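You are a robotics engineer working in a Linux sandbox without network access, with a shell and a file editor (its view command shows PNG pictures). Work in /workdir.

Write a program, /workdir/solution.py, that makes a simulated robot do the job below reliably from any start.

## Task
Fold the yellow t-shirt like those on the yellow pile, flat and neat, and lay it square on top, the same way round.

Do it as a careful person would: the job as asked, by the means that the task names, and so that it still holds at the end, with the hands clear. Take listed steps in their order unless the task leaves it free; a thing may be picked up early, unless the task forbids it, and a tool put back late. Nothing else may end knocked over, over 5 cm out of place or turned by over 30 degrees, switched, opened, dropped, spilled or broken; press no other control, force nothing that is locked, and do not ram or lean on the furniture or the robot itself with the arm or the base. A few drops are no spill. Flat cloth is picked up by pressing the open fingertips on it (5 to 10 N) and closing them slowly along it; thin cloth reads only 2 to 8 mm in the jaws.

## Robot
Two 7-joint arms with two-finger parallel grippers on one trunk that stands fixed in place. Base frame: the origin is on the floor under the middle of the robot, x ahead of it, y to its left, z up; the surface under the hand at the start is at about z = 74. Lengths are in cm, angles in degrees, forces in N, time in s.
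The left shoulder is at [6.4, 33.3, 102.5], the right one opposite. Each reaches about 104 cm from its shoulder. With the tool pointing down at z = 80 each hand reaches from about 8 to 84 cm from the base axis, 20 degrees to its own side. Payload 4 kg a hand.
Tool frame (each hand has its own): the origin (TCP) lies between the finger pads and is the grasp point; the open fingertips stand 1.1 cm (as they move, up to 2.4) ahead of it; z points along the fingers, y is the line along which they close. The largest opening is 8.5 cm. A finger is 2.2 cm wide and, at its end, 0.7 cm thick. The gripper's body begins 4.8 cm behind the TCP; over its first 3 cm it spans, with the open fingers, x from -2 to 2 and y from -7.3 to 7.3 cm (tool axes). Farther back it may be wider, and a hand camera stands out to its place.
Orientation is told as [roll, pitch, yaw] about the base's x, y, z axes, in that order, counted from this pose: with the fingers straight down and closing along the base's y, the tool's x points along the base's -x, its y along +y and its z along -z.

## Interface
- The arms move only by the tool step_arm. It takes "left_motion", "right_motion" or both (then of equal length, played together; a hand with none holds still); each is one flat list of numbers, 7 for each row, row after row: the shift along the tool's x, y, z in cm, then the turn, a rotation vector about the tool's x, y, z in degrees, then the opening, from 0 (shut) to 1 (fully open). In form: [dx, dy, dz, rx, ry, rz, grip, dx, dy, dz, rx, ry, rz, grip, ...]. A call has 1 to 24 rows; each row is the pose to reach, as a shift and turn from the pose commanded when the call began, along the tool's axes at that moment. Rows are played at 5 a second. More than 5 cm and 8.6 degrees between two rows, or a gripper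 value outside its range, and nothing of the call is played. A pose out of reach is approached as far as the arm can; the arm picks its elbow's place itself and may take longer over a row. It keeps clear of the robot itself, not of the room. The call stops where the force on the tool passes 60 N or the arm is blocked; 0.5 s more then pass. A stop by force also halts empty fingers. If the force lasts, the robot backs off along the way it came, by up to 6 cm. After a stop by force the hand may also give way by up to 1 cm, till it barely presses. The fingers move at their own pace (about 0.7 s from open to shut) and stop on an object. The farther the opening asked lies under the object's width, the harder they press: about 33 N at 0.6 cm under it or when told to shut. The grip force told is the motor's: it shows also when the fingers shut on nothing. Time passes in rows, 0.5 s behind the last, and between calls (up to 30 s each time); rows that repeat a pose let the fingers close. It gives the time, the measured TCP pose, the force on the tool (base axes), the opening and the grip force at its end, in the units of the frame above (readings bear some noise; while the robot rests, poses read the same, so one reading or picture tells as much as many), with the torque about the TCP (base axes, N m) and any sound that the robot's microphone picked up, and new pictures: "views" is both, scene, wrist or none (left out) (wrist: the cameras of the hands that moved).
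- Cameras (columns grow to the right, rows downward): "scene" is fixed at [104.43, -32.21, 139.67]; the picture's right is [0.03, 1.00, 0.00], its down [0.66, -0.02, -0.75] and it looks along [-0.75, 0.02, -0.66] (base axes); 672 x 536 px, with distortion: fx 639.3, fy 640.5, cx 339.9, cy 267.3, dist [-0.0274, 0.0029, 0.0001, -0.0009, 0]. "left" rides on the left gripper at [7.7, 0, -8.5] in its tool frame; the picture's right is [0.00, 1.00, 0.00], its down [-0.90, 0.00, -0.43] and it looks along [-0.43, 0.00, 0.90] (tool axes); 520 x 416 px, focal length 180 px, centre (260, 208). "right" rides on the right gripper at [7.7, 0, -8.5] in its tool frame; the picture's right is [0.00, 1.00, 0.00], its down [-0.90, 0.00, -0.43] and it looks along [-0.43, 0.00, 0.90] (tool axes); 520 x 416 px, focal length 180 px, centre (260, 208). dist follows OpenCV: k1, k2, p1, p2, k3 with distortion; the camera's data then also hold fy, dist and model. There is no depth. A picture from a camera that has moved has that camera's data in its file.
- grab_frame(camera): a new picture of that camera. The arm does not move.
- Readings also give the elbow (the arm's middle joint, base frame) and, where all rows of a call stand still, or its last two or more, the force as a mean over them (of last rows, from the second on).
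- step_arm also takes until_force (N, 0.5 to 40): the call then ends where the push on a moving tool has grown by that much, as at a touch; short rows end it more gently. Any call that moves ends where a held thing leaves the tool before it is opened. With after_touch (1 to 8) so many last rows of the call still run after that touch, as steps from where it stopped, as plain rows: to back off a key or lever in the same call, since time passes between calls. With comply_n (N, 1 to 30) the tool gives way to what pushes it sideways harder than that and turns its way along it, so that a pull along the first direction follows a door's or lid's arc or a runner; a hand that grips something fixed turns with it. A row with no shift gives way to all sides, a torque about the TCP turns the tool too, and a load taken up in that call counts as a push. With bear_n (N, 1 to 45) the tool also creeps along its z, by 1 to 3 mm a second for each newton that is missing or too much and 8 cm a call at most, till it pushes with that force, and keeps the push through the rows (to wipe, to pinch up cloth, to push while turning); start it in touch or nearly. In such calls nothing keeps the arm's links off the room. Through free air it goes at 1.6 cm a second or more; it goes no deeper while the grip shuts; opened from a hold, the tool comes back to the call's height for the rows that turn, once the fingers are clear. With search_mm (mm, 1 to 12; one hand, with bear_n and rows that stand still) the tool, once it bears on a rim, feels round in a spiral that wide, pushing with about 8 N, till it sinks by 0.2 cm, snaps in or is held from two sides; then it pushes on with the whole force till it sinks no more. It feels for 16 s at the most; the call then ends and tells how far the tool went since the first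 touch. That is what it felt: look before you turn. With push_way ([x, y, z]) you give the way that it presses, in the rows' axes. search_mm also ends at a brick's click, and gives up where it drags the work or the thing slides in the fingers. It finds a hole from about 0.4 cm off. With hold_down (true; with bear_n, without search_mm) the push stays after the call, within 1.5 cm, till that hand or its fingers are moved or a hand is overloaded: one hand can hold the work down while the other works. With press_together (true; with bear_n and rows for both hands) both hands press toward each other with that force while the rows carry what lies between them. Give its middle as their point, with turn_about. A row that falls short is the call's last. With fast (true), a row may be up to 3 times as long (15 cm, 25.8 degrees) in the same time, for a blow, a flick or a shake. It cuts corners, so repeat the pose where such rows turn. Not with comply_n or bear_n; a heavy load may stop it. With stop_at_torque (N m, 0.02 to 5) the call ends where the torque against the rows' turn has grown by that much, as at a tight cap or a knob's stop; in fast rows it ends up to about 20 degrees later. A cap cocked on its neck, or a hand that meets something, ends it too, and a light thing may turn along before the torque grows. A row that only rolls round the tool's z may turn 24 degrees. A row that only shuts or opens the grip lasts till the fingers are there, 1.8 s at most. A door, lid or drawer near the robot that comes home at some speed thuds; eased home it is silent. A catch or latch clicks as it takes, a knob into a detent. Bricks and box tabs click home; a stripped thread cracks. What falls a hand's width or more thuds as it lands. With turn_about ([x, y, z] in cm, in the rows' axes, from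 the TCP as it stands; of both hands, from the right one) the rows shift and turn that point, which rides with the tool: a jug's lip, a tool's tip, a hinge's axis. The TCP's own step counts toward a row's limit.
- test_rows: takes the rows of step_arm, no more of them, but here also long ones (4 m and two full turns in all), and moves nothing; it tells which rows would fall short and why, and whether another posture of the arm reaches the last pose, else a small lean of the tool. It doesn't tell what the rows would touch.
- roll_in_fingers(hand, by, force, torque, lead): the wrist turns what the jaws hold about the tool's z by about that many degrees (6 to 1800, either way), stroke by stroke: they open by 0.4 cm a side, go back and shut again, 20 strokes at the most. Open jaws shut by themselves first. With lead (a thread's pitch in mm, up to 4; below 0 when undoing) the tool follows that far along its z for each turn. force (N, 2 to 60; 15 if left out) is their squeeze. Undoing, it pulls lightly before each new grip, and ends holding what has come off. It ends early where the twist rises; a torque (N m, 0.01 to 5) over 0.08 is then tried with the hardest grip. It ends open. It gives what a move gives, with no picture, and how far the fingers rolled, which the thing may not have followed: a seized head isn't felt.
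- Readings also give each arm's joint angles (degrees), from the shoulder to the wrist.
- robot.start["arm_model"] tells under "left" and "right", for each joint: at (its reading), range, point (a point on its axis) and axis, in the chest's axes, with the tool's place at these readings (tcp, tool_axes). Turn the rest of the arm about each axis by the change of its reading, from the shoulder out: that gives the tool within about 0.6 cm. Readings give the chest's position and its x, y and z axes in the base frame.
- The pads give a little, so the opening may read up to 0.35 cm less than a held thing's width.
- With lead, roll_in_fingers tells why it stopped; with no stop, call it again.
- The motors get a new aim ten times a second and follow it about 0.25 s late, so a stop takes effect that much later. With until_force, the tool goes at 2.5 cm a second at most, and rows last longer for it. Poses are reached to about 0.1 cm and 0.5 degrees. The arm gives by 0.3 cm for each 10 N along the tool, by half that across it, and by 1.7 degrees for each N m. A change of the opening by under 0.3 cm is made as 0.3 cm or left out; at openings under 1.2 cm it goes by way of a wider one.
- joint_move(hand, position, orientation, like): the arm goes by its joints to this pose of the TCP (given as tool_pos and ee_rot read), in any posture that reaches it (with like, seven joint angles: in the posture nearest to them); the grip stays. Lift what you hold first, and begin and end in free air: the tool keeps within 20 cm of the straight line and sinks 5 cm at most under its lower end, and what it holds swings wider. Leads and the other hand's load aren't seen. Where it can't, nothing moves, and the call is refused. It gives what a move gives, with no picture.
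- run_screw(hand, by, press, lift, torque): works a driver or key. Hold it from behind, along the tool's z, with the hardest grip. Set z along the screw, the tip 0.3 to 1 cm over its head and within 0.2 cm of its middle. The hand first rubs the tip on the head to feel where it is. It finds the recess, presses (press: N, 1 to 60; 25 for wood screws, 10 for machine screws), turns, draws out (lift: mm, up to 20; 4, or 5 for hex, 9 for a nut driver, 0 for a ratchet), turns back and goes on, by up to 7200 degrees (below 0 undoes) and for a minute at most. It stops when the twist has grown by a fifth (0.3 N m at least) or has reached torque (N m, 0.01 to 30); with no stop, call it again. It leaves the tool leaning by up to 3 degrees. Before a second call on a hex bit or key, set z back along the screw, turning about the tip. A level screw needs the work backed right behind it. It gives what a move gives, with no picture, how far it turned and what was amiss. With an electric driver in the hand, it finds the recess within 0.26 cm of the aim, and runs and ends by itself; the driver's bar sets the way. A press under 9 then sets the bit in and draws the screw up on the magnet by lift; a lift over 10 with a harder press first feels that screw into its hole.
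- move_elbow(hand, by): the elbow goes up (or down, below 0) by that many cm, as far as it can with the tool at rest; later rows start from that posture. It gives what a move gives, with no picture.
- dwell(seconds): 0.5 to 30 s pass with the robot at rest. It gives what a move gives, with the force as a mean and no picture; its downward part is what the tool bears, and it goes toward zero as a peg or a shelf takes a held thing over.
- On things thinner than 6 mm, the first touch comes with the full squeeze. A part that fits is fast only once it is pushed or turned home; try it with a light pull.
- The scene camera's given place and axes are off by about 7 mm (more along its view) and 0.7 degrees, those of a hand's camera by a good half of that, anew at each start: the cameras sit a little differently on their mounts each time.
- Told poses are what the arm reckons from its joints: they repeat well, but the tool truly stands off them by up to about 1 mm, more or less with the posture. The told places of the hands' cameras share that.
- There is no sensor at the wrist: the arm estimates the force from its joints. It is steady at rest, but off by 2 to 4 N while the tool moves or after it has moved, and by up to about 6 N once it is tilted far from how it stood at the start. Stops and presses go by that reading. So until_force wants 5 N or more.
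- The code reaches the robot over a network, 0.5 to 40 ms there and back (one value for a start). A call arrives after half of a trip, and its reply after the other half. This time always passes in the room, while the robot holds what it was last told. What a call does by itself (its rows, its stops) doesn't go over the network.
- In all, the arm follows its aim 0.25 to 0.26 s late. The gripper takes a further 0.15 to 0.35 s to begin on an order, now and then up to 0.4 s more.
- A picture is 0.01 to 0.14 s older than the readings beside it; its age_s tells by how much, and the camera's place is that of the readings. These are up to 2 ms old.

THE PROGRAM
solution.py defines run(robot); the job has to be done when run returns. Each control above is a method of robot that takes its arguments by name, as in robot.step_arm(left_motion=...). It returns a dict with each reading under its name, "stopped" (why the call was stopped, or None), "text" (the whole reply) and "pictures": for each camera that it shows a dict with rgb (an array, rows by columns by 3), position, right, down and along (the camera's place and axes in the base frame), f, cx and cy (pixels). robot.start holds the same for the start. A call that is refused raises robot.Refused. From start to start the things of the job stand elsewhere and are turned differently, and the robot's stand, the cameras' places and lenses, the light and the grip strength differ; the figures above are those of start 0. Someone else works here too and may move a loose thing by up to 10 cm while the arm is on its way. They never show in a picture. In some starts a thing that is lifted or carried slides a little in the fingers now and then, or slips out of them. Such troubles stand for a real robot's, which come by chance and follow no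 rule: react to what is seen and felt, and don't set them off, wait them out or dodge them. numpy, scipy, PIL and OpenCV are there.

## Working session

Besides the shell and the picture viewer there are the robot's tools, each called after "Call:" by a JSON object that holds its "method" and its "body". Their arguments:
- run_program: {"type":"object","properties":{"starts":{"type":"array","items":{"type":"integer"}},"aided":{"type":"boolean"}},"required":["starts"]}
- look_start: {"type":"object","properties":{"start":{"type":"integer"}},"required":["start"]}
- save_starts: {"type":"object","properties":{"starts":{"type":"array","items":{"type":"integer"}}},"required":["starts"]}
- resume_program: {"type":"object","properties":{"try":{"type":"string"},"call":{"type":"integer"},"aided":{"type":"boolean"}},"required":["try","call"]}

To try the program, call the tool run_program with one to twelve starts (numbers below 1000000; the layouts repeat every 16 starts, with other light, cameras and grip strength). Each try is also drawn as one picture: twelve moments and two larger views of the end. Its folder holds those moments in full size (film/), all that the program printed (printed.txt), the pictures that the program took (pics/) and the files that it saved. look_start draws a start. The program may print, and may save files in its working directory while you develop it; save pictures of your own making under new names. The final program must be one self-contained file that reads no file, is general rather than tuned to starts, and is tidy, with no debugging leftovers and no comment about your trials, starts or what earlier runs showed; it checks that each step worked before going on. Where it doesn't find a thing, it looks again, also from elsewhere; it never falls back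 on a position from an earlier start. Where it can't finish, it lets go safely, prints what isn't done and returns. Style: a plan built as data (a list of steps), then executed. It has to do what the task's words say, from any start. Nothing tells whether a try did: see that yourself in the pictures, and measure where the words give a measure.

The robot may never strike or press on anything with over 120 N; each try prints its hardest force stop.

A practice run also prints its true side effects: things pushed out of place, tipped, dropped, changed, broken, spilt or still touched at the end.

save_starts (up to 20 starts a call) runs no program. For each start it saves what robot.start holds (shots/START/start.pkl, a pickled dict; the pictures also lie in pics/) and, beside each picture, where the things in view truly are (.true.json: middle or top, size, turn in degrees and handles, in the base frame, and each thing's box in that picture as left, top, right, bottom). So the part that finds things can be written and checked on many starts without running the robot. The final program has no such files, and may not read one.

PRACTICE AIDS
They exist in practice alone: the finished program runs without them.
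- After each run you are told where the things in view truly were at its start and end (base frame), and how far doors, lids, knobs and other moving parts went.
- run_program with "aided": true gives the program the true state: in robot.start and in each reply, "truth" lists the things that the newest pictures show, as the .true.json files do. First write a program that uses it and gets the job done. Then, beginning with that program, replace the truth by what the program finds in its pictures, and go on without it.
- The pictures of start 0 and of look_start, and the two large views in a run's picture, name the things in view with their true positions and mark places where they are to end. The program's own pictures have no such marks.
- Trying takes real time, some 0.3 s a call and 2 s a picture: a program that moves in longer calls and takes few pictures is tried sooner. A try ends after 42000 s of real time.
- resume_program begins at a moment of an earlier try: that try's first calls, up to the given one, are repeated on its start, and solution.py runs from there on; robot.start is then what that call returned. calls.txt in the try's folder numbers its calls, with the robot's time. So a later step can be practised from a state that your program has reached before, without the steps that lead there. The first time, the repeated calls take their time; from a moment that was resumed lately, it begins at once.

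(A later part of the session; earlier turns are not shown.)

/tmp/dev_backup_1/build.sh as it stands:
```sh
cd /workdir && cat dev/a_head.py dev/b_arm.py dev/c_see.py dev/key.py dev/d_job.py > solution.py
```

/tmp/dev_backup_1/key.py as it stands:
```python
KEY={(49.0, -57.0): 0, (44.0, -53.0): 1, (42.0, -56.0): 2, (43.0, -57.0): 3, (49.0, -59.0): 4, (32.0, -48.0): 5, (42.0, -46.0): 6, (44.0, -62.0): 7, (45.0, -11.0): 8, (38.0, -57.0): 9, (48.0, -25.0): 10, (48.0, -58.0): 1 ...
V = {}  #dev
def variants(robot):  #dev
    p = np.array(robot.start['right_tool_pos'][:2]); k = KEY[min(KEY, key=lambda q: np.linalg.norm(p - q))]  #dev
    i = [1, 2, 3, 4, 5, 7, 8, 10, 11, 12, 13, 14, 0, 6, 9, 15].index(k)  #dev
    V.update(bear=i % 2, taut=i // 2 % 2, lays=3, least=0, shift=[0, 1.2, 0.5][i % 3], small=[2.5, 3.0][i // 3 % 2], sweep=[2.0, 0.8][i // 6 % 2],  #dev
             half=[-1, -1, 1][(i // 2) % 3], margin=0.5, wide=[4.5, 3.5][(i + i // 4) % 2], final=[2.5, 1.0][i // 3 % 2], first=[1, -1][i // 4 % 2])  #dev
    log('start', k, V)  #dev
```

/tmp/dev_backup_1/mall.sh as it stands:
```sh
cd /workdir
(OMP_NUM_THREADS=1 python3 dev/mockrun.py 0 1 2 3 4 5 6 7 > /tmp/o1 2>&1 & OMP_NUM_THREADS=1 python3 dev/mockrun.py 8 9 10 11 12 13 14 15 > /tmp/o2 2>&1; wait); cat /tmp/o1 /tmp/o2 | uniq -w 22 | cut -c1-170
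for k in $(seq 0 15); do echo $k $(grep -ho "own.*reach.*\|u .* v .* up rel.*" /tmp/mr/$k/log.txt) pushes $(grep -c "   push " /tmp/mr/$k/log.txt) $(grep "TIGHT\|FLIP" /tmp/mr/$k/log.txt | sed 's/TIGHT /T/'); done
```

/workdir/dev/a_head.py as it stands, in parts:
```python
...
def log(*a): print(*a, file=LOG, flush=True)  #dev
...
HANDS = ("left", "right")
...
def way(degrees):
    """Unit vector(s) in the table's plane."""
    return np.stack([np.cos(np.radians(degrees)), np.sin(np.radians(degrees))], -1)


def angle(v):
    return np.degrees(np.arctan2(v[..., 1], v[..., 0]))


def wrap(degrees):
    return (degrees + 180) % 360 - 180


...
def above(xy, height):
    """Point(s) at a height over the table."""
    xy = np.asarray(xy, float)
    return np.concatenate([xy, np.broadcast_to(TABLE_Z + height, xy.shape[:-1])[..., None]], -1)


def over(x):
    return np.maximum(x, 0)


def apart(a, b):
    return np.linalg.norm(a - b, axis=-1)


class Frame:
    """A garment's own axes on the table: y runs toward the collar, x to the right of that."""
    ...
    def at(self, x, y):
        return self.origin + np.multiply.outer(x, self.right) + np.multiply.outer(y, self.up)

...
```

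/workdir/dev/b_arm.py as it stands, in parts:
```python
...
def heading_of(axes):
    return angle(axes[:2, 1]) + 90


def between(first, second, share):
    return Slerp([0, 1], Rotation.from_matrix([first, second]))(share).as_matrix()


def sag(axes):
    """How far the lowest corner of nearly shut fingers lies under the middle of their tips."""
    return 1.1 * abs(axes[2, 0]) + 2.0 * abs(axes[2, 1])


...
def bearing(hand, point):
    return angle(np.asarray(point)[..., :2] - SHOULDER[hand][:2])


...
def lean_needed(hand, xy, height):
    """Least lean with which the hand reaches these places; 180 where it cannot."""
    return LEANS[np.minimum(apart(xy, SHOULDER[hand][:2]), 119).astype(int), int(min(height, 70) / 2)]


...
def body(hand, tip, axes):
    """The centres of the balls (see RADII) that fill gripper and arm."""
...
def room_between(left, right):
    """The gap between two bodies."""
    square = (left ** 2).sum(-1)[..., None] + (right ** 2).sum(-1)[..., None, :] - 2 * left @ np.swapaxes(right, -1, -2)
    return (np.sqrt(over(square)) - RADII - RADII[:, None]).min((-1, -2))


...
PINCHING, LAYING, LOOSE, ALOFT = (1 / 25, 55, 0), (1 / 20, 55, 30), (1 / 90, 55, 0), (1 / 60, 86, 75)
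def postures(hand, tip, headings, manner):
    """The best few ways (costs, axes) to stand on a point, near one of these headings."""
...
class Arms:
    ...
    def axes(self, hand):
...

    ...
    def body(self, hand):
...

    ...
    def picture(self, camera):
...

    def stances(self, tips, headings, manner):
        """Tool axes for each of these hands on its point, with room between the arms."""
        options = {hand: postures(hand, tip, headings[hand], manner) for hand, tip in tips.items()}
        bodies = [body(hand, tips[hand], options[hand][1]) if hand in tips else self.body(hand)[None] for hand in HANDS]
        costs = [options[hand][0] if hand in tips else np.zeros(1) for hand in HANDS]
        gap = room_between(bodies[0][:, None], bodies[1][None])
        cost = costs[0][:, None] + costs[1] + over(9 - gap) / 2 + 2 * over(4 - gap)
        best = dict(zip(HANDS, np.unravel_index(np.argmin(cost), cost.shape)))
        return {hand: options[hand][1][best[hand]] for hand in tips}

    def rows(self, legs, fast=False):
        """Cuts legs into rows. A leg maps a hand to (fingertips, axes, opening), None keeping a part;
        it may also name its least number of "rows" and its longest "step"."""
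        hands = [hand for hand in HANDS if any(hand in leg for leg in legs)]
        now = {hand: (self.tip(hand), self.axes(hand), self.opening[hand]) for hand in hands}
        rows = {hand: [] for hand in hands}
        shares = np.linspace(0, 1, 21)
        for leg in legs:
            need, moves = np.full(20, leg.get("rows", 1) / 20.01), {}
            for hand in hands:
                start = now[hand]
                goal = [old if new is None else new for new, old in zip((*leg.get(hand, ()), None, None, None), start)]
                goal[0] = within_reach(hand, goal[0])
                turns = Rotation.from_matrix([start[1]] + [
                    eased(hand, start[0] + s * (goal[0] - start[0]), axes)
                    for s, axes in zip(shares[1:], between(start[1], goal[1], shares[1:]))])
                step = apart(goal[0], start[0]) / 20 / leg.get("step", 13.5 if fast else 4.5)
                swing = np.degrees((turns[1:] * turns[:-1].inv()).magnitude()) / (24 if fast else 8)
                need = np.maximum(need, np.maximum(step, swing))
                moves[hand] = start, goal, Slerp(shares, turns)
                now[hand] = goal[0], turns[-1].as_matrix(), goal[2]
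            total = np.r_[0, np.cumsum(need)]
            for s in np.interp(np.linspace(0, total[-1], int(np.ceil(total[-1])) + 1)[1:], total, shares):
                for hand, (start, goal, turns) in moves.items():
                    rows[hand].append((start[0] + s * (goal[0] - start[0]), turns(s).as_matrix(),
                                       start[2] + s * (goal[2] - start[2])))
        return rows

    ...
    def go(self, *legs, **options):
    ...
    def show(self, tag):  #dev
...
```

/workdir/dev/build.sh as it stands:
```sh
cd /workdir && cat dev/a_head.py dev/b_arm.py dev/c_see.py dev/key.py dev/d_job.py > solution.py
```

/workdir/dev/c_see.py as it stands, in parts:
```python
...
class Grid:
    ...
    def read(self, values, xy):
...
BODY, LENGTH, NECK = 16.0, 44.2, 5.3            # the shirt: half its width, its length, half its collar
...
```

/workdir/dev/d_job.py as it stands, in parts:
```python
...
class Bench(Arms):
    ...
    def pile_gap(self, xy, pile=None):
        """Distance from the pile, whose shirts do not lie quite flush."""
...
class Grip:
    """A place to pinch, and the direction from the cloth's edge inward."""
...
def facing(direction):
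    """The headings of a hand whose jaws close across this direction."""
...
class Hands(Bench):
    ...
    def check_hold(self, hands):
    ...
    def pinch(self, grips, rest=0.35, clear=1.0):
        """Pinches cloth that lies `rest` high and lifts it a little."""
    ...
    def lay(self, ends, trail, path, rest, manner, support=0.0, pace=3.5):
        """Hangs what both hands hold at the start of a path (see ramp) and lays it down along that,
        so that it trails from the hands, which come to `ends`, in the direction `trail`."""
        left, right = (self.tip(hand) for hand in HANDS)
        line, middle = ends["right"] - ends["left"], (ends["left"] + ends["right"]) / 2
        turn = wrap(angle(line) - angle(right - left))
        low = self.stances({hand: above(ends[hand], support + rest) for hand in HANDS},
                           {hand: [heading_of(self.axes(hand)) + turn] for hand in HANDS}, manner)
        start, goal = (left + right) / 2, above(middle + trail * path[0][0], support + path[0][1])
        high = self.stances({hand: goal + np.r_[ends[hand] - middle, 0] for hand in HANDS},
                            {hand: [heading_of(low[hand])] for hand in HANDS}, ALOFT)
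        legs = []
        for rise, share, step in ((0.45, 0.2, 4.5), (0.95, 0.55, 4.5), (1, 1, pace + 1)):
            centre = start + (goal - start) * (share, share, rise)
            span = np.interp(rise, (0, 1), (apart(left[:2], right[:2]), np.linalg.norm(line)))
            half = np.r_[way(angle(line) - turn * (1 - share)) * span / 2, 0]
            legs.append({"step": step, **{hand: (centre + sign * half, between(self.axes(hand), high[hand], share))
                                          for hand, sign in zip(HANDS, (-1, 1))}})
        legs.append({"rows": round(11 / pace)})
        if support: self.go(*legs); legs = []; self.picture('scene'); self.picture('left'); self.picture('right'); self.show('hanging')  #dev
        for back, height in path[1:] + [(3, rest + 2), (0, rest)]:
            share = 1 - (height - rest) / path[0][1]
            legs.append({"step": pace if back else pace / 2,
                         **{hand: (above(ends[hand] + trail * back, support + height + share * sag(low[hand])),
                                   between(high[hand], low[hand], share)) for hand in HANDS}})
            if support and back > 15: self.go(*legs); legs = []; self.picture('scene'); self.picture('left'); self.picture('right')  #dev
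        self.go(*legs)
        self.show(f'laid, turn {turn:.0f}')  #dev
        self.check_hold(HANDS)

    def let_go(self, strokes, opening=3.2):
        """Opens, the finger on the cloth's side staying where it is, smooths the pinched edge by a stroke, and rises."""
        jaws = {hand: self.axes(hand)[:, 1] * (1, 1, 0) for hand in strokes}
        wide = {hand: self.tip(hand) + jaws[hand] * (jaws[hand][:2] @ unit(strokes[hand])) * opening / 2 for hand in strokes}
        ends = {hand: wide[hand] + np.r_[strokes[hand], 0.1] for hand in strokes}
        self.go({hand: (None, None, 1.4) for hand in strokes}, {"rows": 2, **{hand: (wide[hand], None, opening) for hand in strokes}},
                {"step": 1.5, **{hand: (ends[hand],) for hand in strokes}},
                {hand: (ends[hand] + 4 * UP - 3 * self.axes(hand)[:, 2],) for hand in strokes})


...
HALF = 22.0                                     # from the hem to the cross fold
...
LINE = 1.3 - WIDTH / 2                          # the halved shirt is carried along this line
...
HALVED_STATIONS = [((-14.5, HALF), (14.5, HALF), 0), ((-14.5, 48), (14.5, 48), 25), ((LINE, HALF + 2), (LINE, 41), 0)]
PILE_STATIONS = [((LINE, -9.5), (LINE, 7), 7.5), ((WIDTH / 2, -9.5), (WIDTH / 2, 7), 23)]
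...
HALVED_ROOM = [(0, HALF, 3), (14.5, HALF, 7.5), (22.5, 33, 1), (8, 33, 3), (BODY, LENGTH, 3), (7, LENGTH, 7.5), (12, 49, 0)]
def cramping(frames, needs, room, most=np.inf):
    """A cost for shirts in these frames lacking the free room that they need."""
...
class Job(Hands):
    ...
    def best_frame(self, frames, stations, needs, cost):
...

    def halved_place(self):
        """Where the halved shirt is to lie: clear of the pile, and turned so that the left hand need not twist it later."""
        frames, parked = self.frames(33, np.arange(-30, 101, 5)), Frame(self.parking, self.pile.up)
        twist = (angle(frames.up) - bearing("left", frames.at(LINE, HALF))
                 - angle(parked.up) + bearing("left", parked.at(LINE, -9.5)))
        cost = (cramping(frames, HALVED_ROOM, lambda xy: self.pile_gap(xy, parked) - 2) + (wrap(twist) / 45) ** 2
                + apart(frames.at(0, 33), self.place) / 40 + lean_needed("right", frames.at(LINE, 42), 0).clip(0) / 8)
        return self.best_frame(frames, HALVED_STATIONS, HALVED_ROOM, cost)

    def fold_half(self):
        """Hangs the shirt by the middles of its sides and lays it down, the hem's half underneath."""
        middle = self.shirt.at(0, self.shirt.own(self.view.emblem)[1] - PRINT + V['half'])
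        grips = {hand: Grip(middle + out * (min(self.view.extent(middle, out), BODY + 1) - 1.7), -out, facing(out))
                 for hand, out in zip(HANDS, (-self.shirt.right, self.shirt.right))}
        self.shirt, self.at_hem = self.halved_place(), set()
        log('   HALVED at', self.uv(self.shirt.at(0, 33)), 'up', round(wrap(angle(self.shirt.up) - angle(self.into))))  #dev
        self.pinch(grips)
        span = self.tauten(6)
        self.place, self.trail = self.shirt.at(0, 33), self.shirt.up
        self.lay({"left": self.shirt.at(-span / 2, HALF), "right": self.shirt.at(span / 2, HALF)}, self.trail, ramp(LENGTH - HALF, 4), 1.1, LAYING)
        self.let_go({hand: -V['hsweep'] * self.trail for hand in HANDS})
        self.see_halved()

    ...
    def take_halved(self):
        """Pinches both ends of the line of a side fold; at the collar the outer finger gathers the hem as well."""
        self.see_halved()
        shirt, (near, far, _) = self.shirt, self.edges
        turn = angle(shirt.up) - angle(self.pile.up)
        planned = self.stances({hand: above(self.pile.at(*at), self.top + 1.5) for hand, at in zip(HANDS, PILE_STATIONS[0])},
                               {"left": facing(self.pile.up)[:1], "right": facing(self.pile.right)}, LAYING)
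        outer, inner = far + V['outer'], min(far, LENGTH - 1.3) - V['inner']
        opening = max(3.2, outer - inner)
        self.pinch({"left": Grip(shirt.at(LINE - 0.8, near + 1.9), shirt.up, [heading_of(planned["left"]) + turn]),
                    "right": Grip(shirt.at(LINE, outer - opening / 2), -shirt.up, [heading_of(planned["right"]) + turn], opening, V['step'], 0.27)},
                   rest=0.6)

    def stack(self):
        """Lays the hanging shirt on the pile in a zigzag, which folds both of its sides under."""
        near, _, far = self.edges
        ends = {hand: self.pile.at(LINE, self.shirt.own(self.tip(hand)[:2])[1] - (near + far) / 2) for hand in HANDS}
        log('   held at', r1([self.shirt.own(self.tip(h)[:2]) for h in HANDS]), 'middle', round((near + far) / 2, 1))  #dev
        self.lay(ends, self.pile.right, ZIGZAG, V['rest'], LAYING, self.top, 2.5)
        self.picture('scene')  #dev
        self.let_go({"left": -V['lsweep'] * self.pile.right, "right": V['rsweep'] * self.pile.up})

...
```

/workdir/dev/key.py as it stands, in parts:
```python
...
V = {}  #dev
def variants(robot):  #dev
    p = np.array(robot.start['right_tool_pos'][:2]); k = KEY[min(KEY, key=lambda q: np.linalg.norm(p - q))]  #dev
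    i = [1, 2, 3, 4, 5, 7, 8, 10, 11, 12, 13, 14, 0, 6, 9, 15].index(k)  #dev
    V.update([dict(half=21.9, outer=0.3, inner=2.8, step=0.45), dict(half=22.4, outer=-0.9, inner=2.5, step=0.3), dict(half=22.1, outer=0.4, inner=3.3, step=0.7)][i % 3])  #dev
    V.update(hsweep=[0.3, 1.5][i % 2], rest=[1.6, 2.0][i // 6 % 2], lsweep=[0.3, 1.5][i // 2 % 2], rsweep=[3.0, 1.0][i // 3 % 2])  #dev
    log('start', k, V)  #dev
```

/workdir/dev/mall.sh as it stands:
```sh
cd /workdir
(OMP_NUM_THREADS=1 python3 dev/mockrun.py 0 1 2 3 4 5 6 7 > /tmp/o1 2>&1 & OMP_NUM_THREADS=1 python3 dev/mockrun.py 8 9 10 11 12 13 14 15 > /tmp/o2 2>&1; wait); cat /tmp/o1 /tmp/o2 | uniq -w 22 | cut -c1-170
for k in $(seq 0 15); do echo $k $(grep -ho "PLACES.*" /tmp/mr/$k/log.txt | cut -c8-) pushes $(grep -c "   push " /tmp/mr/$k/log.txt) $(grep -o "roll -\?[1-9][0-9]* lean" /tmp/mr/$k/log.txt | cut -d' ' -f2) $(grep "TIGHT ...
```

```bash
cd /workdir; python3 - <<'E'
s=open('dev/b_arm.py').read()
old=s[s.index("    def stances(self"):s.index("    def rows(self")]
new='''    def stances(self, tips, headings, manner, near=None):
        """Tool axes for each of these hands on its point, with room between the arms, and like those in `near`."""
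        options = {hand: postures(hand, tip, headings[hand], manner) for hand, tip in tips.items()}
        bodies = [body(hand, tips[hand], options[hand][1]) if hand in tips else self.body(hand)[None] for hand in HANDS]
        costs = [options[hand][0] if hand in tips else np.zeros(1) for hand in HANDS]
        if near:
            costs = [cost + Rotation.from_matrix(near[hand].T @ options[hand][1]).magnitude() ** 2 for hand, cost in zip(HANDS, costs)]
        gap = room_between(bodies[0][:, None], bodies[1][None])
        cost = costs[0][:, None] + costs[1] + over(9 - gap) / 2 + 2 * over(4 - gap)
        best = dict(zip(HANDS, np.unravel_index(np.argmin(cost), cost.shape)))
        return {hand: options[hand][1][best[hand]] for hand in tips}

'''
s=s.replace(old,new)
open('dev/b_arm.py','w').write(s)
s=open('dev/d_job.py').read()
old=s[s.index("        low = self.stances({hand: above(ends[hand], support + rest)"):s.index("    def let_go(self")]
new='''        low = self.stances({hand: above(ends[hand], support + rest) for hand in HANDS},
                           {hand: [heading_of(self.axes(hand)) + turn] for hand in HANDS}, manner)
        descent, high = [], low
        for back, height in [(0, rest), (3, rest + 2)] + path[::-1]:
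            tips = {hand: above(ends[hand] + trail * back, support + height + sag(low[hand]) * (height < 12)) for hand in HANDS}
            if height > 12:
                high = self.stances(tips, {hand: [heading_of(low[hand])] for hand in HANDS}, ALOFT, high)
            descent.insert(0, {"step": pace if back else pace / 2, **{hand: (tips[hand], high[hand]) for hand in HANDS}})
        start, goal, ascent = (left + right) / 2, (tips["left"] + tips["right"]) / 2, []
        for rise, share, step in ((0.45, 0.2, 4.5), (0.95, 0.55, 4.5), (1, 1, pace + 1)):
            centre = start + (goal - start) * (share, share, rise)
            span = np.interp(rise, (0, 1), (apart(left[:2], right[:2]), np.linalg.norm(line)))
            half = np.r_[way(angle(line) - turn * (1 - share)) * span / 2, 0]
            ascent.append({"step": step, **{hand: (centre + sign * half, between(self.axes(hand), high[hand], share))
                                            for hand, sign in zip(HANDS, (-1, 1))}})
        if support:  #dev
            self.go(*ascent, {"rows": round(11 / pace)}); self.picture('scene'); self.picture('left'); self.picture('right'); self.show('hanging')  #dev
            self.go(descent[1]); self.picture('scene'); self.picture('left'); self.picture('right'); self.show('zig')  #dev
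            self.go(*descent[2:]); self.show(f'laid, turn {turn:.0f}')  #dev
            return self.check_hold(HANDS)  #dev
        self.go(*ascent, {"rows": round(11 / pace)}, *descent[1:])
        self.show(f'laid, turn {turn:.0f}')  #dev
        self.check_hold(HANDS)

'''
s=s.replace(old,new)
s=s.replace("line, middle = ends[\"right\"] - ends[\"left\"], (ends[\"left\"] + ends[\"right\"]) / 2","line = ends[\"right\"] - ends[\"left\"]")
open('dev/d_job.py','w').write(s)
E
bash dev/build.sh; bash dev/mall.sh
```

```text
The shirt lies folded on the pile.
0 time 132 calls 102 short 0 gap 18 {}
The shirt lies folded on the pile.
1 time 165 calls 120 short 0 gap 15 {}
The shirt lies folded on the pile.
2 time 168 calls 120 short 0 gap 18 {}
The shirt lies folded on the pile.
3 time 167 calls 120 short 0 gap 14 {}
The shirt lies folded on the pile.
4 time 171 calls 122 short 0 gap 15 {}
The shirt lies folded on the pile.
5 time 162 calls 119 short 0 gap 15 {}
The shirt lies folded on the pile.
6 time 132 calls 102 short 0 gap 16 {}
The shirt lies folded on the pile.
7 time 164 calls 120 short 0 gap 15 {}
The shirt lies folded on the pile.
8 time 172 calls 120 short 0 gap 16 {}
The shirt lies folded on the pile.
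9 time 171 calls 122 short 0 gap 14 {}
The shirt lies folded on the pile.
10 time 133 calls 102 short 0 gap 17 {}
The shirt lies folded on the pile.
11 time 163 calls 120 short 0 gap 18 {}
The shirt lies folded on the pile.
12 time 168 calls 120 short 0 gap 14 {}
The shirt lies folded on the pile.
13 time 167 calls 120 short 0 gap 16 {}
The shirt lies folded on the pile.
14 time 168 calls 119 short 0 gap 16 {}
The shirt lies folded on the pile.
15 time 179 calls 122 short 0 gap 18 {}
0 spot [-0.4, 23.0] up 80 cost 1.4; pile [36.9, 20.2] up -18 to [36.9, 20.2] own [0.0, 0.0] cost 0.6 lean 30; early 0.0 late 0.5 pushes 0
1 spot [6.1, 22.8] up 85 cost 1.2; pile [49.6, 30.7] up -11 to [46.6, 17.8] own [-0.6, -13.2] cost 2.9 lean 30; early 0.0 late 0.5 pushes 2 20 T103 1.9
2 spot [6.1, 21.7] up 80 cost 1.5; pile [47.6, 27.1] up -34 to [42.3, 14.7] own [2.4, -13.2] cost 3.0 lean 30; early 0.0 late 0.5 pushes 2
3 spot [6.1, 22.7] up 80 cost 1.2; pile [43.3, 35.3] up -6 to [44.5, 17.8] own [3.1, -17.3] cost 3.2 lean 28; early 0.0 late 4.4 pushes 2 20 T103 0.9
4 spot [8.7, 22.8] up 85 cost 1.6; pile [51.8, 34.9] up 8 to [50.4, 13.3] own [-4.3, -21.2] cost 3.9 lean 32; early 0.0 late 0.5 pushes 2 -20
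5 spot [8.7, 23.2] up 85 cost 1.6; pile [45.8, 24.0] up 27 to [49.3, 12.6] own [-2.1, -11.7] cost 4.4 lean 30; early 0.0 late 5.1 pushes 2 -5 T102 3.5
6 spot [-3.0, 24.7] up 95 cost 2.0; pile [35.4, 29.2] up 10 to [35.4, 29.2] own [0.0, 0.0] cost 1.8 lean 40; early 0.0 late 0.5 pushes 0 T94 3.3
7 spot [3.3, 23.2] up 85 cost 2.0; pile [49.2, 23.8] up -18 to [44.5, 14.8] own [-1.8, -10.1] cost 2.9 lean 34; early 0.0 late 0.5 pushes 2 5 T103 1.8
8 spot [33.8, 20.9] up 90 cost 12.4; pile [55.5, 19.9] up -1 to [69.7, 22.1] own [14.2, 2.5] cost 3.2 lean 26; early 2.1 late 100.6 pushes 2 -5
9 spot [8.7, 22.6] up 85 cost 1.6; pile [57.3, 34.6] up 1 to [54.6, 13.2] own [-3.3, -21.4] cost 4.3 lean 36; early 0.0 late 0.5 pushes 2 -15 T104 2.9
10 spot [44.6, 23.6] up 75 cost 3.8; pile [81.2, 18.3] up -15 to [81.2, 18.3] own [0.0, 0.0] cost 1.6 lean 36; early 0.5 late 1.1 pushes 0
11 spot [5.3, 23.4] up 80 cost 1.1; pile [46.3, 28.9] up -29 to [41.6, 18.8] own [0.8, -11.1] cost 2.9 lean 32; early 0.0 late 0.5 pushes 2
12 spot [7.5, 22.8] up 85 cost 1.5; pile [43.9, 30.8] up -5 to [44.5, 13.6] own [2.2, -17.1] cost 3.2 lean 28; early 0.0 late 2.9 pushes 2 20 T103 1.4
13 spot [3.8, 22.3] up 80 cost 1.0; pile [44.7, 34.1] up 4 to [44.8, 20.2] own [-1.0, -13.9] cost 3.0 lean 30; early 0.0 late 0.5 pushes 2 -30
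14 spot [8.1, 23.0] up 85 cost 1.9; pile [60.2, 22.9] up 28 to [43.7, 12.8] own [-19.4, -1.2] cost 3.9 lean 28; early 6.8 late 0.8 pushes 2
15 spot [4.6, 22.1] up 80 cost 1.0; pile [20.0, 34.6] up -32 to [40.2, 16.5] own [26.7, -4.8] cost 3.8 lean 28; early 0.0 late 47.8 pushes 2
```

```bash
cd /workdir; python3 - <<'E'
s=open('dev/d_job.py').read()
s=s.replace("sag(low[hand]) * (height < 12)) for hand in HANDS}\n            if height > 12:","sag(low[hand]) * (height < 8)) for hand in HANDS}\n            if height > 8:")
old=s[s.index("        planned = self.stances({hand: above(self.pile.at(*at)"):s.index("    def stack(self)")]
new='''        planned = self.stances({hand: above(self.pile.at(*at), self.top + 1.5) for hand, at in zip(HANDS, PILE_STATIONS[0])},
                               {"left": facing(self.pile.up)[:1], "right": facing(self.pile.right if V['step'] else self.pile.up)}, LAYING)
        outer, inner = far + V['outer'], min(far, LENGTH - 1.3) - V['inner']
        opening = max(3.2, outer - inner)
        right = Grip(shirt.at(LINE, outer - opening / 2), -shirt.up, [heading_of(planned["right"]) + turn], opening, V['step'], 0.27)
        if not V['step']:  #dev
            right = Grip(shirt.at(LINE - 0.8, min(far, 42.6) - 1.5), -shirt.up, [heading_of(planned["right"]) + turn], V['inner'], 0, 0.27)  #dev
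        self.pinch({"left": Grip(shirt.at(LINE - 0.8, near + 1.9), shirt.up, [heading_of(planned["left"]) + turn]), "right": right}, rest=0.6)

'''
s=s.replace(old,new)
s=s.replace('''"right": V['rsweep'] * self.pile.up})''','''"right": V['rsweep'] * self.pile.up if V['step'] else -V['lsweep'] * self.pile.right})''')
open('dev/d_job.py','w').write(s)
s=open('dev/key.py').read()
old=s[s.index("    V.update([dict"):s.index("    log('start'")]
new='''    V.update([dict(half=21.9, outer=0.3, inner=2.8, step=0.45), dict(half=22.2, outer=0, inner=3.2, step=0), dict(half=22.3, outer=-0.9, inner=2.5, step=0.3),
              dict(half=22.1, outer=0.4, inner=3.3, step=0.7), dict(half=22.2, outer=0, inner=4.2, step=0)][i % 5])  #dev
    V.update(hsweep=[0.3, 1.5][i % 2], rest=[1.6, 2.0][i // 6 % 2], lsweep=[0.3, 1.5][i // 2 % 2], rsweep=[3.0, 1.0][i // 3 % 2])  #dev
'''
s=s.replace(old,new)
open('dev/key.py','w').write(s)
E
bash dev/build.sh; bash dev/mall.sh | cut -c1-20,120-200
```

```text
The shirt lies folde
0 time 133 calls 102
The shirt lies folde
1 time 165 calls 120
The shirt lies folde
2 time 166 calls 120
The shirt lies folde
3 time 167 calls 120
The shirt lies folde
4 time 171 calls 122
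The shirt lies folde
5 time 161 calls 120
The shirt lies folde
6 time 131 calls 102
  MOCK: joint_move l
The shirt lies folde
7 time 168 calls 121
The shirt lies folde
8 time 172 calls 120
The shirt lies folde
9 time 169 calls 121
The shirt lies folde
10 time 133 calls 10
The shirt lies folde
11 time 163 calls 12
The shirt lies folde
12 time 167 calls 12
The shirt lies folde
13 time 167 calls 12
The shirt lies folde
14 time 168 calls 11
The shirt lies folde
15 time 179 calls 12
0 spot [-0.4, 23.0]  late 0.5 pushes 0
1 spot [6.1, 22.8] u.0 late 0.5 pushes 2 20
2 spot [6.1, 21.7] u0 late 0.5 pushes 2
3 spot [6.1, 22.7] u late 4.4 pushes 2 20
4 spot [8.7, 22.8] u late 0.5 pushes 2 -20
5 spot [8.7, 23.2] u0 late 5.1 pushes 2 -5
6 spot [-3.0, 24.7] late 0.5 pushes 0
7 spot [3.3, 23.2] u.0 late 0.5 pushes 2 5 FLIPPED left [74.6, 51.0, 115.1, 89.8, 121.6, -102.4, -126
8 spot [33.8, 20.9] 1 late 100.6 pushes 2 -5
9 spot [8.7, 22.6] u late 0.5 pushes 2 -15
10 spot [44.6, 23.6]5 late 1.1 pushes 0
11 spot [5.3, 23.4] .0 late 0.5 pushes 2
12 spot [7.5, 22.8] 0 late 2.9 pushes 2 20
13 spot [3.8, 22.3] 0 late 0.5 pushes 2 -30
14 spot [8.1, 23.0] .8 late 0.8 pushes 2
15 spot [4.6, 22.1] .0 late 47.8 pushes 2
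```

```bash
cd /workdir; grep -A26 "take the halved" /tmp/mr/7/log.txt | grep -v "truth\|HALVED" | cut -c1-200; for k in $(seq 0 15); do echo $k; grep -A9 "hanging t" /tmp/mr/$k/log.txt | grep "^    l:" | cut -c28-140; done
```

```text
== take the halved shirt t=131.5 call 87
   pinch left at [65.8, -22.1, 75.1] head -40 lean 30 shift 0.0 touch (0.05, 0) F 0 6.3 width 0.46 t=138.7
   pinch right at [78.8, -33.5, 74.4] head 51 lean 10 shift 1.6 touch (0.06, np.float64(4.2)) F 0 9.1 width 0.46 t=138.7
== fold the shirt's sides onto the pile t=138.7 call 95
   held at [[-8.4, 23.7], [-7.9, 39.5]] middle 32.5
[99] hanging t=143.4 
    l: [43.4, -49.6, 115.2] head -60 lean 58 roll 0 F[0, 0, 0] w0.46 q[70, 48, 8, 38, 2, 37, -9] 
    r: [50.8, -63.6, 115.2] head 31 lean 14 roll 0 F[0, 0, 0] w0.46 q[-46, 31, -9, 44, -9, 101, 68]
[103] zig t=146.1 
    l: [27.0, -58.3, 96.5] head -87 lean 51 roll 15 F[0, 0, 0] w0.46 q[62, 66, -25, 35, -10, 32, 23] 
    r: [34.4, -72.2, 96.5] head 31 lean 0 roll 0 F[0, 0, 0] w0.46 q[-58, 27, -6, 83, 3, 71, 83]
[104] laid, turn -21 t=148.8 
    l: [41.6, -50.5, 82.5] head -60 lean 38 roll 0 F[0, 0, 0] w0.46 q[70, 71, 6, 32, 1, 39, -10] 
    r: [49.0, -64.5, 82.0] head 31 lean 10 roll 0 F[0, 0, 0] w0.46 q[-50, 41, -12, 89, -2, 48, 73]
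== check the shirt on the pile t=150.5 call 107
[109] t=153.0 ON PILE x [-9.0, 8.6] y [-11.2, 10.1] half [9.4, 11.8] print off 0.0 1.4 wrinkles 0.42 overlap [-0.1, 0.2]
== put the pile back t=153.0 call 111
   push [1.6, 9.7] from [32.0, -48.5] roll 5 lean 10
[116] pushed, blocked False t=165.5 
    l: [48.1, 14.0, 106.0] head -24 lean 12 roll 0 F[0, 0, 0] w8.5 q[34, 11, 13, 89, -3, 68, 3] 
    r: [36.3, -60.1, 75.3] head -62 lean 10 roll 0 F[0, 0, 0] w4.5 q[-34, 34, 7, 124, 1, 12, -24]
END 168.0 []
0
 head -73 lean 54 roll 0 F[0, 0, 0] w0.46 q[53, 47, -12, 37, -7, 44, 19] 
head -73 lean 40 roll 15 F[0, 0, 0] w0.46 q[65, 60, -10, 38, -9, 42, 4] 
head -73 lean 40 roll 0 F[0, 0, 0] w0.46 q[56, 65, -10, 48, -3, 28, 18] 
1
 head -68 lean 51 roll 15 F[0, 0, 0] w0.46 q[60, 47, -10, 38, -8, 41, 1] 
head -79 lean 43 roll 30 F[0, 0, 0] w0.46 q[64, 67, -25, 35, -16, 31, 11] 
head -52 lean 31 roll 15 F[0, 0, 0] w0.46 q[68, 70, -1, 33, -5, 42, -18] 
2
 head -78 lean 56 roll 0 F[0, 0, 0] w0.46 q[53, 49, -15, 36, -9, 43, 24] 
head -78 lean 35 roll 15 F[0, 0, 0] w0.46 q[66, 60, -11, 34, -10, 53, 7] 
head -78 lean 34 roll 0 F[0, 0, 0] w0.46 q[60, 71, -7, 31, -4, 45, 20] 
3
 head -47 lean 38 roll 30 F[0, 0, 0] w0.46 q[63, 45, -3, 40, -7, 43, -27] 
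head -58 lean 27 roll 45 F[0, 0, 0] w0.46 q[64, 66, -23, 37, -17, 29, -12] 
head -39 lean 29 roll 15 F[0, 0, 0] w0.46 q[72, 68, 7, 35, -3, 44, -35] 
4
 head -84 lean 57 roll 15 F[0, 0, 0] w0.46 q[57, 48, -23, 43, -14, 35, 18] 
head -102 lean 78 roll -0 F[0, 0, 0] w0.46 q[63, 85, -65, 28, -4, 15, 72] 
head -72 lean 35 roll 15 F[0, 0, 0] w0.46 q[67, 72, -10, 32, -8, 41, 4] 
5
 head -57 lean 19 roll 60 F[0, 0, 0] w0.46 q[50, 49, -34, 53, -28, 30, -10] 
head -52 lean 11 roll 75 F[0, 0, 0] w0.46 q[67, 85, -57, 27, -20, 2, 0] 
head -46 lean 19 roll 30 F[0, 0, 0] w0.46 q[69, 71, -11, 32, -8, 45, -25] 
6
 head -40 lean 46 roll 30 F[0, 0, 0] w0.46 q[64, 50, 6, 37, -2, 32, -38] 
head -51 lean 24 roll 60 F[0, 0, 0] w0.46 q[59, 78, -36, 28, -10, 7, -17] 
head -40 lean 40 roll 15 F[0, 0, 0] w0.46 q[65, 72, 5, 32, 4, 31, -33] 
7
 head -60 lean 58 roll 0 F[0, 0, 0] w0.46 q[70, 48, 8, 38, 2, 37, -9] 
head -87 lean 51 roll 15 F[0, 0, 0] w0.46 q[62, 66, -25, 35, -10, 32, 23] 
head -60 lean 38 roll 0 F[0, 0, 0] w0.46 q[70, 71, 6, 32, 1, 39, -10] 
8
 head -4 lean 32 roll 30 F[0, 0, 0] w0.46 q[54, 43, 15, 38, -3, 53, -53] 
head -4 lean 31 roll 45 F[0, 0, 0] w0.46 q[66, 69, 28, 32, 1, 25, -86] 
head -4 lean 29 roll 15 F[0, 0, 0] w0.46 q[55, 65, 12, 42, 4, 43, -55] 
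9
 head -56 lean 19 roll 60 F[0, 0, 0] w0.46 q[55, 56, -28, 36, -26, 39, -15] 
head -57 lean 10 roll 75 F[0, 0, 0] w0.46 q[67, 84, -55, 28, -28, 11, 7] 
head -56 lean 27 roll 30 F[0, 0, 0] w0.46 q[67, 74, -13, 29, -10, 39, -14] 
10
 head -21 lean 57 roll 15 F[0, 0, 0] w0.46 q[69, 51, 28, 38, 10, 40, -54] 
head -40 lean 53 roll 30 F[0, 0, 0] w0.46 q[69, 74, 27, 30, 4, 9, -63] 
head -13 lean 22 roll 30 F[0, 0, 0] w0.46 q[49, 71, -3, 32, -5, 39, -40] 
11
 head -71 lean 58 roll 0 F[0, 0, 0] w0.46 q[57, 48, -9, 40, -4, 36, 13] 
head -86 lean 42 roll 15 F[0, 0, 0] w0.46 q[62, 62, -19, 35, -11, 46, 20] 
head -71 lean 40 roll 0 F[0, 0, 0] w0.46 q[62, 68, -5, 41, -3, 32, 11] 
12
 head -68 lean 50 roll 15 F[0, 0, 0] w0.46 q[59, 45, -10, 40, -8, 44, 1] 
head -78 lean 41 roll 30 F[0, 0, 0] w0.46 q[64, 68, -23, 31, -16, 36, 10] 
head -50 lean 29 roll 15 F[0, 0, 0] w0.46 q[67, 68, -1, 36, -5, 43, -18] 
13
 head -40 lean 25 roll 45 F[0, 0, 0] w0.46 q[59, 47, -10, 39, -15, 43, -32] 
head -40 lean 14 roll 60 F[0, 0, 0] w0.46 q[65, 72, -26, 31, -22, 26, -22] 
head -40 lean 19 roll 30 F[0, 0, 0] w0.46 q[62, 70, -10, 32, -10, 46, -24] 
14
 head -72 lean 38 roll 45 F[0, 0, 0] w0.46 q[41, 46, -43, 63, -21, 19, 6] 
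head -68 lean 26 roll 60 F[0, 0, 0] w0.46 q[61, 80, -50, 31, -18, 11, 7] 
head -55 lean 21 roll 30 F[0, 0, 0] w0.46 q[60, 70, -17, 34, -11, 48, -8] 
15
 head -73 lean 54 roll 0 F[0, 0, 0] w0.46 q[55, 45, -11, 40, -6, 42, 17] 
head -73 lean 33 roll 15 F[0, 0, 0] w0.46 q[67, 57, -9, 38, -8, 52, 2] 
head -73 lean 33 roll 15 F[0, 0, 0] w0.46 q[52, 71, -16, 32, -10, 49, 20] 
```

```bash
cd /workdir; grep -B14 -A6 "FLIPPED" /tmp/mr/7/log.txt | grep -v "truth" | cut -c1-200
```

```text
[66] laid, turn -2 t=101.4 
    l: [78.1, -16.5, 75.5] head -52 lean 32 roll 0 F[0, 0, 0] w0.46 q[28, 76, -10, 31, -4, 44, 26] 
    r: [95.9, -37.3, 75.5] head -13 lean 36 roll -0 F[0, 0, 0] w0.46 q[2, 76, 8, 32, 2, 37, -17]
[69] t=105.6 FLAT top 0.52 max 1.7 low 0.43 wrinkles 0.02 area 1560 print 99 at [0.0, 27.2] middle [-1.5, 22.6] turn -0
== fold the shirt in half t=105.6 call 70
   best frame cost 1.5
   HALVED at [5.9, 14.7] up 5
   pinch left at [65.4, -25.8, 74.8] head -50 lean 22 shift 0.0 touch (-0.42, np.float64(10.0)) F 0 14.5 width 0.46 t=111.8
   pinch right at [83.6, -47.3, 74.7] head -50 lean 18 shift 0.0 touch (-0.43, np.float64(9.9)) F 0 14.2 width 0.46 t=111.8
   tauten 28.2 -> 28.9 taut True F [0, 0, 0] [0, 0, 0] w 0.46 0.46
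[79] laid, turn -80 t=121.4 
    l: [66.5, -16.1, 75.6] head -130 lean 0 roll -15 F[0, 0, 0] w0.46 q[56, 79, 71, 40, 106, -73, -68] 
    r: [48.6, -37.9, 75.1] head -130 lean 0 roll 0 F[0, 0, 0] w0.46 q[-1, 39, 8, 110, -10, 32, -113]
   FLIPPED left [74.6, 51.0, 115.1, 89.8, 121.6, -102.4, -126.6]
[83] t=130.3 HALVED near 20.9 far [41.9, 42.1, 42.2, 42.1] sides [15.8, 15.9] crooked 0.06 wrinkles 0.00 print 101
== bring the pile in reach of both hands t=130.3 call 84
== take the halved shirt t=131.5 call 87
[89] t=132.7 HALVED near 21.1 far [42.0, 42.4, 42.4, 42.1] sides [15.7, 15.9] crooked 0.06 wrinkles 0.00 print 102
```

```bash
cd /workdir; python3 - <<'E'
s=open('dev/d_job.py').read()
old=s[s.index("    def halved_place(self)"):s.index("    def fold_half(self)")]
new='''    def halved_place(self):
        """Where the halved shirt is to lie: clear of the pile, and turned so that the left hand twists little to and from there."""
        def twist(frame, *held):
            return angle(frame.up) - bearing("left", frame.at(*held))

        frames, parked = self.frames(33, np.arange(-30, 101, 5)), Frame(self.parking, self.pile.up)
        cost = (cramping(frames, HALVED_ROOM, lambda xy: self.pile_gap(xy, parked) - 2)
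                + (wrap(twist(frames, -BODY, HALF) - twist(self.shirt, -BODY, HALF)) / 45) ** 2
                + (wrap(twist(frames, LINE, HALF) - twist(parked, LINE, -9.5)) / 45) ** 2
                + apart(frames.at(0, 33), self.place) / 40 + lean_needed("right", frames.at(LINE, 42), 0).clip(0) / 8)
        return self.best_frame(frames, HALVED_STATIONS, HALVED_ROOM, cost)

'''
s=s.replace(old,new)
open('dev/d_job.py','w').write(s)
E
bash dev/build.sh; bash dev/mall.sh | cut -c1-50,120-200 | grep -v "^The shirt"; for k in $(seq 0 15); do echo $k $(grep -h "HALVED at" /tmp/mr/$k/log.txt); grep -A5 "HALVED at" /tmp/mr/$k/log.txt | tail -1 | cut -c1-130;  grep -A2 "take the halved" /tmp/mr/$k/log.txt >/dev/null; grep -B4 "fold the shirt's sides" /tmp/mr/$k/log.txt | grep pinch | cut -c1-70; done
```

```text
0 time 132 calls 102 short 0 gap 18 {}
1 time 164 calls 120 short 0 gap 18 {}
2 time 166 calls 120 short 0 gap 16 {}
3 time 166 calls 120 short 0 gap 17 {}
4 time 170 calls 121 short 0 gap 16 {}
5 time 160 calls 119 short 0 gap 16 {}
6 time 130 calls 101 short 0 gap 14 {}
7 time 161 calls 119 short 0 gap 18 {}
8 time 172 calls 119 short 0 gap 5 {88: 12, 89: 11
9 time 170 calls 122 short 0 gap 16 {}
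10 time 133 calls 101 short 0 gap 6 {85: 6}
11 time 160 calls 119 short 0 gap 18 {}
12 time 165 calls 119 short 0 gap 16 {}
13 time 165 calls 119 short 0 gap 18 {}
14 time 168 calls 119 short 0 gap 16 {}
15 time 178 calls 122 short 0 gap 18 {}
0 spot [-0.4, 23.0] up 80 cost 1.4; pile [36.9, 20 late 0.5 pushes 0
1 spot [6.1, 22.8] up 85 cost 1.2; pile [49.6, 30..0 late 0.5 pushes 2 20
2 spot [6.1, 21.7] up 80 cost 1.5; pile [47.6, 27.0 late 0.5 pushes 2
3 spot [6.1, 22.7] up 80 cost 1.2; pile [43.3, 35. late 4.4 pushes 2 20
4 spot [8.7, 22.8] up 85 cost 1.6; pile [51.8, 34. late 0.5 pushes 2 -20
5 spot [8.7, 23.2] up 85 cost 1.6; pile [45.8, 24.0 late 5.1 pushes 2 -5 T88 3.5
6 spot [-3.0, 24.7] up 95 cost 2.0; pile [35.4, 29late 0.5 pushes 0 T79 1.9
7 spot [3.3, 23.2] up 85 cost 2.0; pile [49.2, 23..0 late 0.5 pushes 2 5
8 spot [33.8, 20.9] up 90 cost 12.4; pile [55.5, 11 late 100.6 pushes 2 -5 T88 1.6 T89 0.3 T90 0.3 T91 0.3 T92 0.2 T94 -7.5
9 spot [8.7, 22.6] up 85 cost 1.6; pile [57.3, 34. late 0.5 pushes 2 -15
10 spot [44.6, 23.6] up 75 cost 3.8; pile [81.2, 15 late 1.1 pushes 0 T85 -4.7
11 spot [5.3, 23.4] up 80 cost 1.1; pile [46.3, 28.0 late 0.5 pushes 2
12 spot [7.5, 22.8] up 85 cost 1.5; pile [43.9, 300 late 2.9 pushes 2 20 T88 3.5
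13 spot [3.8, 22.3] up 80 cost 1.0; pile [44.7, 340 late 0.5 pushes 2 -30
14 spot [8.1, 23.0] up 85 cost 1.9; pile [60.2, 22.8 late 0.8 pushes 2
15 spot [4.6, 22.1] up 80 cost 1.0; pile [20.0, 34.0 late 47.8 pushes 2
0 HALVED at [-0.5, 23.0] up 40
    l: [62.3, -16.7, 75.4] head -95 lean 14 roll 0 F[0, 0, 0] w0.46 q[34, 73, -11, 32, -2, 69, 59] 
   pinch left at [65.1, -22.0, 75.1] head -5 lean 30 shift 0.0 touch (
   pinch right at [81.2, -23.6, 75.2] head 80 lean 41 shift 1.6 touch 
1 HALVED at [11.7, 28.4] up 45
    l: [56.9, -29.9, 75.5] head -90 lean 24 roll 0 F[0, 0, 0] w0.46 q[41, 75, -15, 31, -4, 58, 48] 
   pinch left at [60.0, -35.5, 75.1] head -42 lean 30 shift 1.1 touch 
   pinch right at [77.5, -34.9, 74.8] head 80 lean 21 shift 1.6 touch 
2 HALVED at [11.7, 27.4] up 45
    l: [56.9, -29.8, 75.5] head -90 lean 24 roll 0 F[0, 0, 0] w0.46 q[41, 75, -14, 31, -4, 58, 48] 
   pinch left at [60.0, -35.2, 75.3] head -22 lean 40 shift 0.6 touch 
   pinch right at [77.6, -34.7, 74.7] head 1 lean 10 shift 0.0 touch (
3 HALVED at [8.8, 25.5] up 50
    l: [55.7, -26.9, 75.4] head -84 lean 16 roll 0 F[0, 0, 0] w0.46 q[44, 72, -8, 33, -2, 63, 40] 
   pinch left at [59.2, -32.2, 75.1] head -41 lean 30 shift 1.2 touch 
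   pinch right at [75.4, -30.4, 74.6] head 97 lean 10 shift 1.6 touch 
4 HALVED at [11.4, 22.8] up 55
    l: [52.8, -31.8, 75.4] head -80 lean 18 roll 0 F[0, 0, 0] w0.46 q[49, 74, -7, 30, -2, 61, 32] 
   pinch left at [56.5, -37.2, 75.1] head -64 lean 30 shift 1.5 touch 
   pinch right at [73.9, -33.8, 74.4] head -79 lean -10 shift 1.8 touc
5 HALVED at [11.4, 23.2] up 65
    l: [50.8, -34.0, 75.4] head -71 lean 18 roll 0 F[0, 0, 0] w0.46 q[53, 73, -4, 31, -1, 58, 17] 
   pinch left at [55.4, -38.2, 75.3] head -26 lean 40 shift 1.1 touch 
   pinch right at [72.1, -31.9, 74.7] head 19 lean 10 shift 0.0 touch 
6 HALVED at [2.6, 24.6] up 85
    l: [54.4, -30.5, 75.4] head -50 lean 16 roll -0 F[0, 0, 0] w0.46 q[53, 73, 0, 32, 0, 60, -3] 
   pinch left at [60.1, -33.1, 75.3] head -41 lean 40 shift 1.6 touch 
   pinch right at [73.7, -21.6, 74.2] head 131 lean -3 shift 1.8 touch
7 HALVED at [10.2, 21.8] up 50
    l: [55.7, -29.0, 75.5] head -84 lean 18 roll 0 F[0, 0, 0] w0.46 q[45, 74, -10, 29, -2, 63, 39] 
   pinch left at [59.2, -34.2, 75.1] head -42 lean 30 shift 1.2 touch 
   pinch right at [76.7, -32.0, 74.8] head 82 lean 21 shift 1.5 touch 
8 HALVED at [33.7, 20.9] up 60
    l: [53.7, -2.3, 75.3] head -31 lean 10 roll 0 F[0, 0, 0] w0.46 q[37, 48, 1, 87, 1, 35, -6] 
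   pinch left at [60.2, -2.3, 75.3] head 60 lean 40 shift 0.0 touch (-
   pinch right at [69.1, 13.2, 75.1] head 60 lean 30 shift 0.0 touch (
9 HALVED at [11.4, 22.7] up 50
    l: [53.9, -30.3, 75.4] head -86 lean 18 roll 0 F[0, 0, 0] w0.46 q[46, 74, -8, 29, -3, 62, 39] 
   pinch left at [57.4, -35.6, 75.3] head -24 lean 40 shift 0.8 touch 
   pinch right at [74.9, -33.9, 74.7] head 4 lean 10 shift 0.0 touch (
10 HALVED at [44.5, 21.6] up 45
    l: [54.0, -9.4, 75.1] head -36 lean 0 roll 0 F[0, 0, 0] w0.46 q[41, 60, -1, 59, 1, 61, -6] 
   pinch left at [59.9, -10.9, 75.3] head 44 lean 40 shift 0.0 touch (
   pinch right at [72.7, 0.3, 74.8] head 26 lean 20 shift 0.5 touch (-
11 HALVED at [8.0, 26.2] up 50
    l: [55.8, -26.7, 75.4] head -85 lean 16 roll 0 F[0, 0, 0] w0.46 q[44, 72, -8, 33, -2, 63, 40] 
   pinch left at [59.3, -32.2, 75.1] head -41 lean 30 shift 1.2 touch 
   pinch right at [76.8, -30.2, 74.6] head 85 lean 21 shift 1.8 touch 
12 HALVED at [8.8, 24.2] up 60
    l: [55.5, -31.0, 75.5] head -74 lean 20 roll 0 F[0, 0, 0] w0.46 q[47, 73, -7, 32, -3, 57, 28] 
   pinch left at [59.9, -35.3, 75.3] head -22 lean 40 shift 1.0 touch 
   pinch right at [76.9, -30.3, 74.7] head 15 lean 10 shift 0.0 touch 
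13 HALVED at [6.6, 22.3] up 50
    l: [53.7, -22.1, 75.2] head -85 lean 6 roll 0 F[0, 0, 0] w0.46 q[46, 71, -4, 34, 0, 70, 37] 
   pinch left at [57.4, -28.8, 75.1] head -40 lean 30 shift 1.1 touch 
   pinch right at [74.9, -27.1, 74.5] head -84 lean -12 shift 1.6 touc
14 HALVED at [10.8, 23.0] up 60
    l: [53.6, -32.7, 75.5] head -75 lean 20 roll -0 F[0, 0, 0] w0.46 q[49, 73, -6, 32, -2, 57, 26] 
   pinch left at [57.9, -37.3, 75.3] head -24 lean 40 shift 1.0 touch 
   pinch right at [75.0, -32.3, 74.7] head 15 lean 10 shift 0.0 touch 
15 HALVED at [8.8, 26.3] up 50
    l: [55.7, -26.9, 75.4] head -84 lean 16 roll 0 F[0, 0, 0] w0.46 q[44, 72, -8, 32, -2, 63, 40] 
   pinch left at [59.2, -32.2, 75.1] head -41 lean 30 shift 1.2 touch 
   pinch right at [76.9, -30.0, 74.8] head 84 lean 21 shift 1.6 touch 
```

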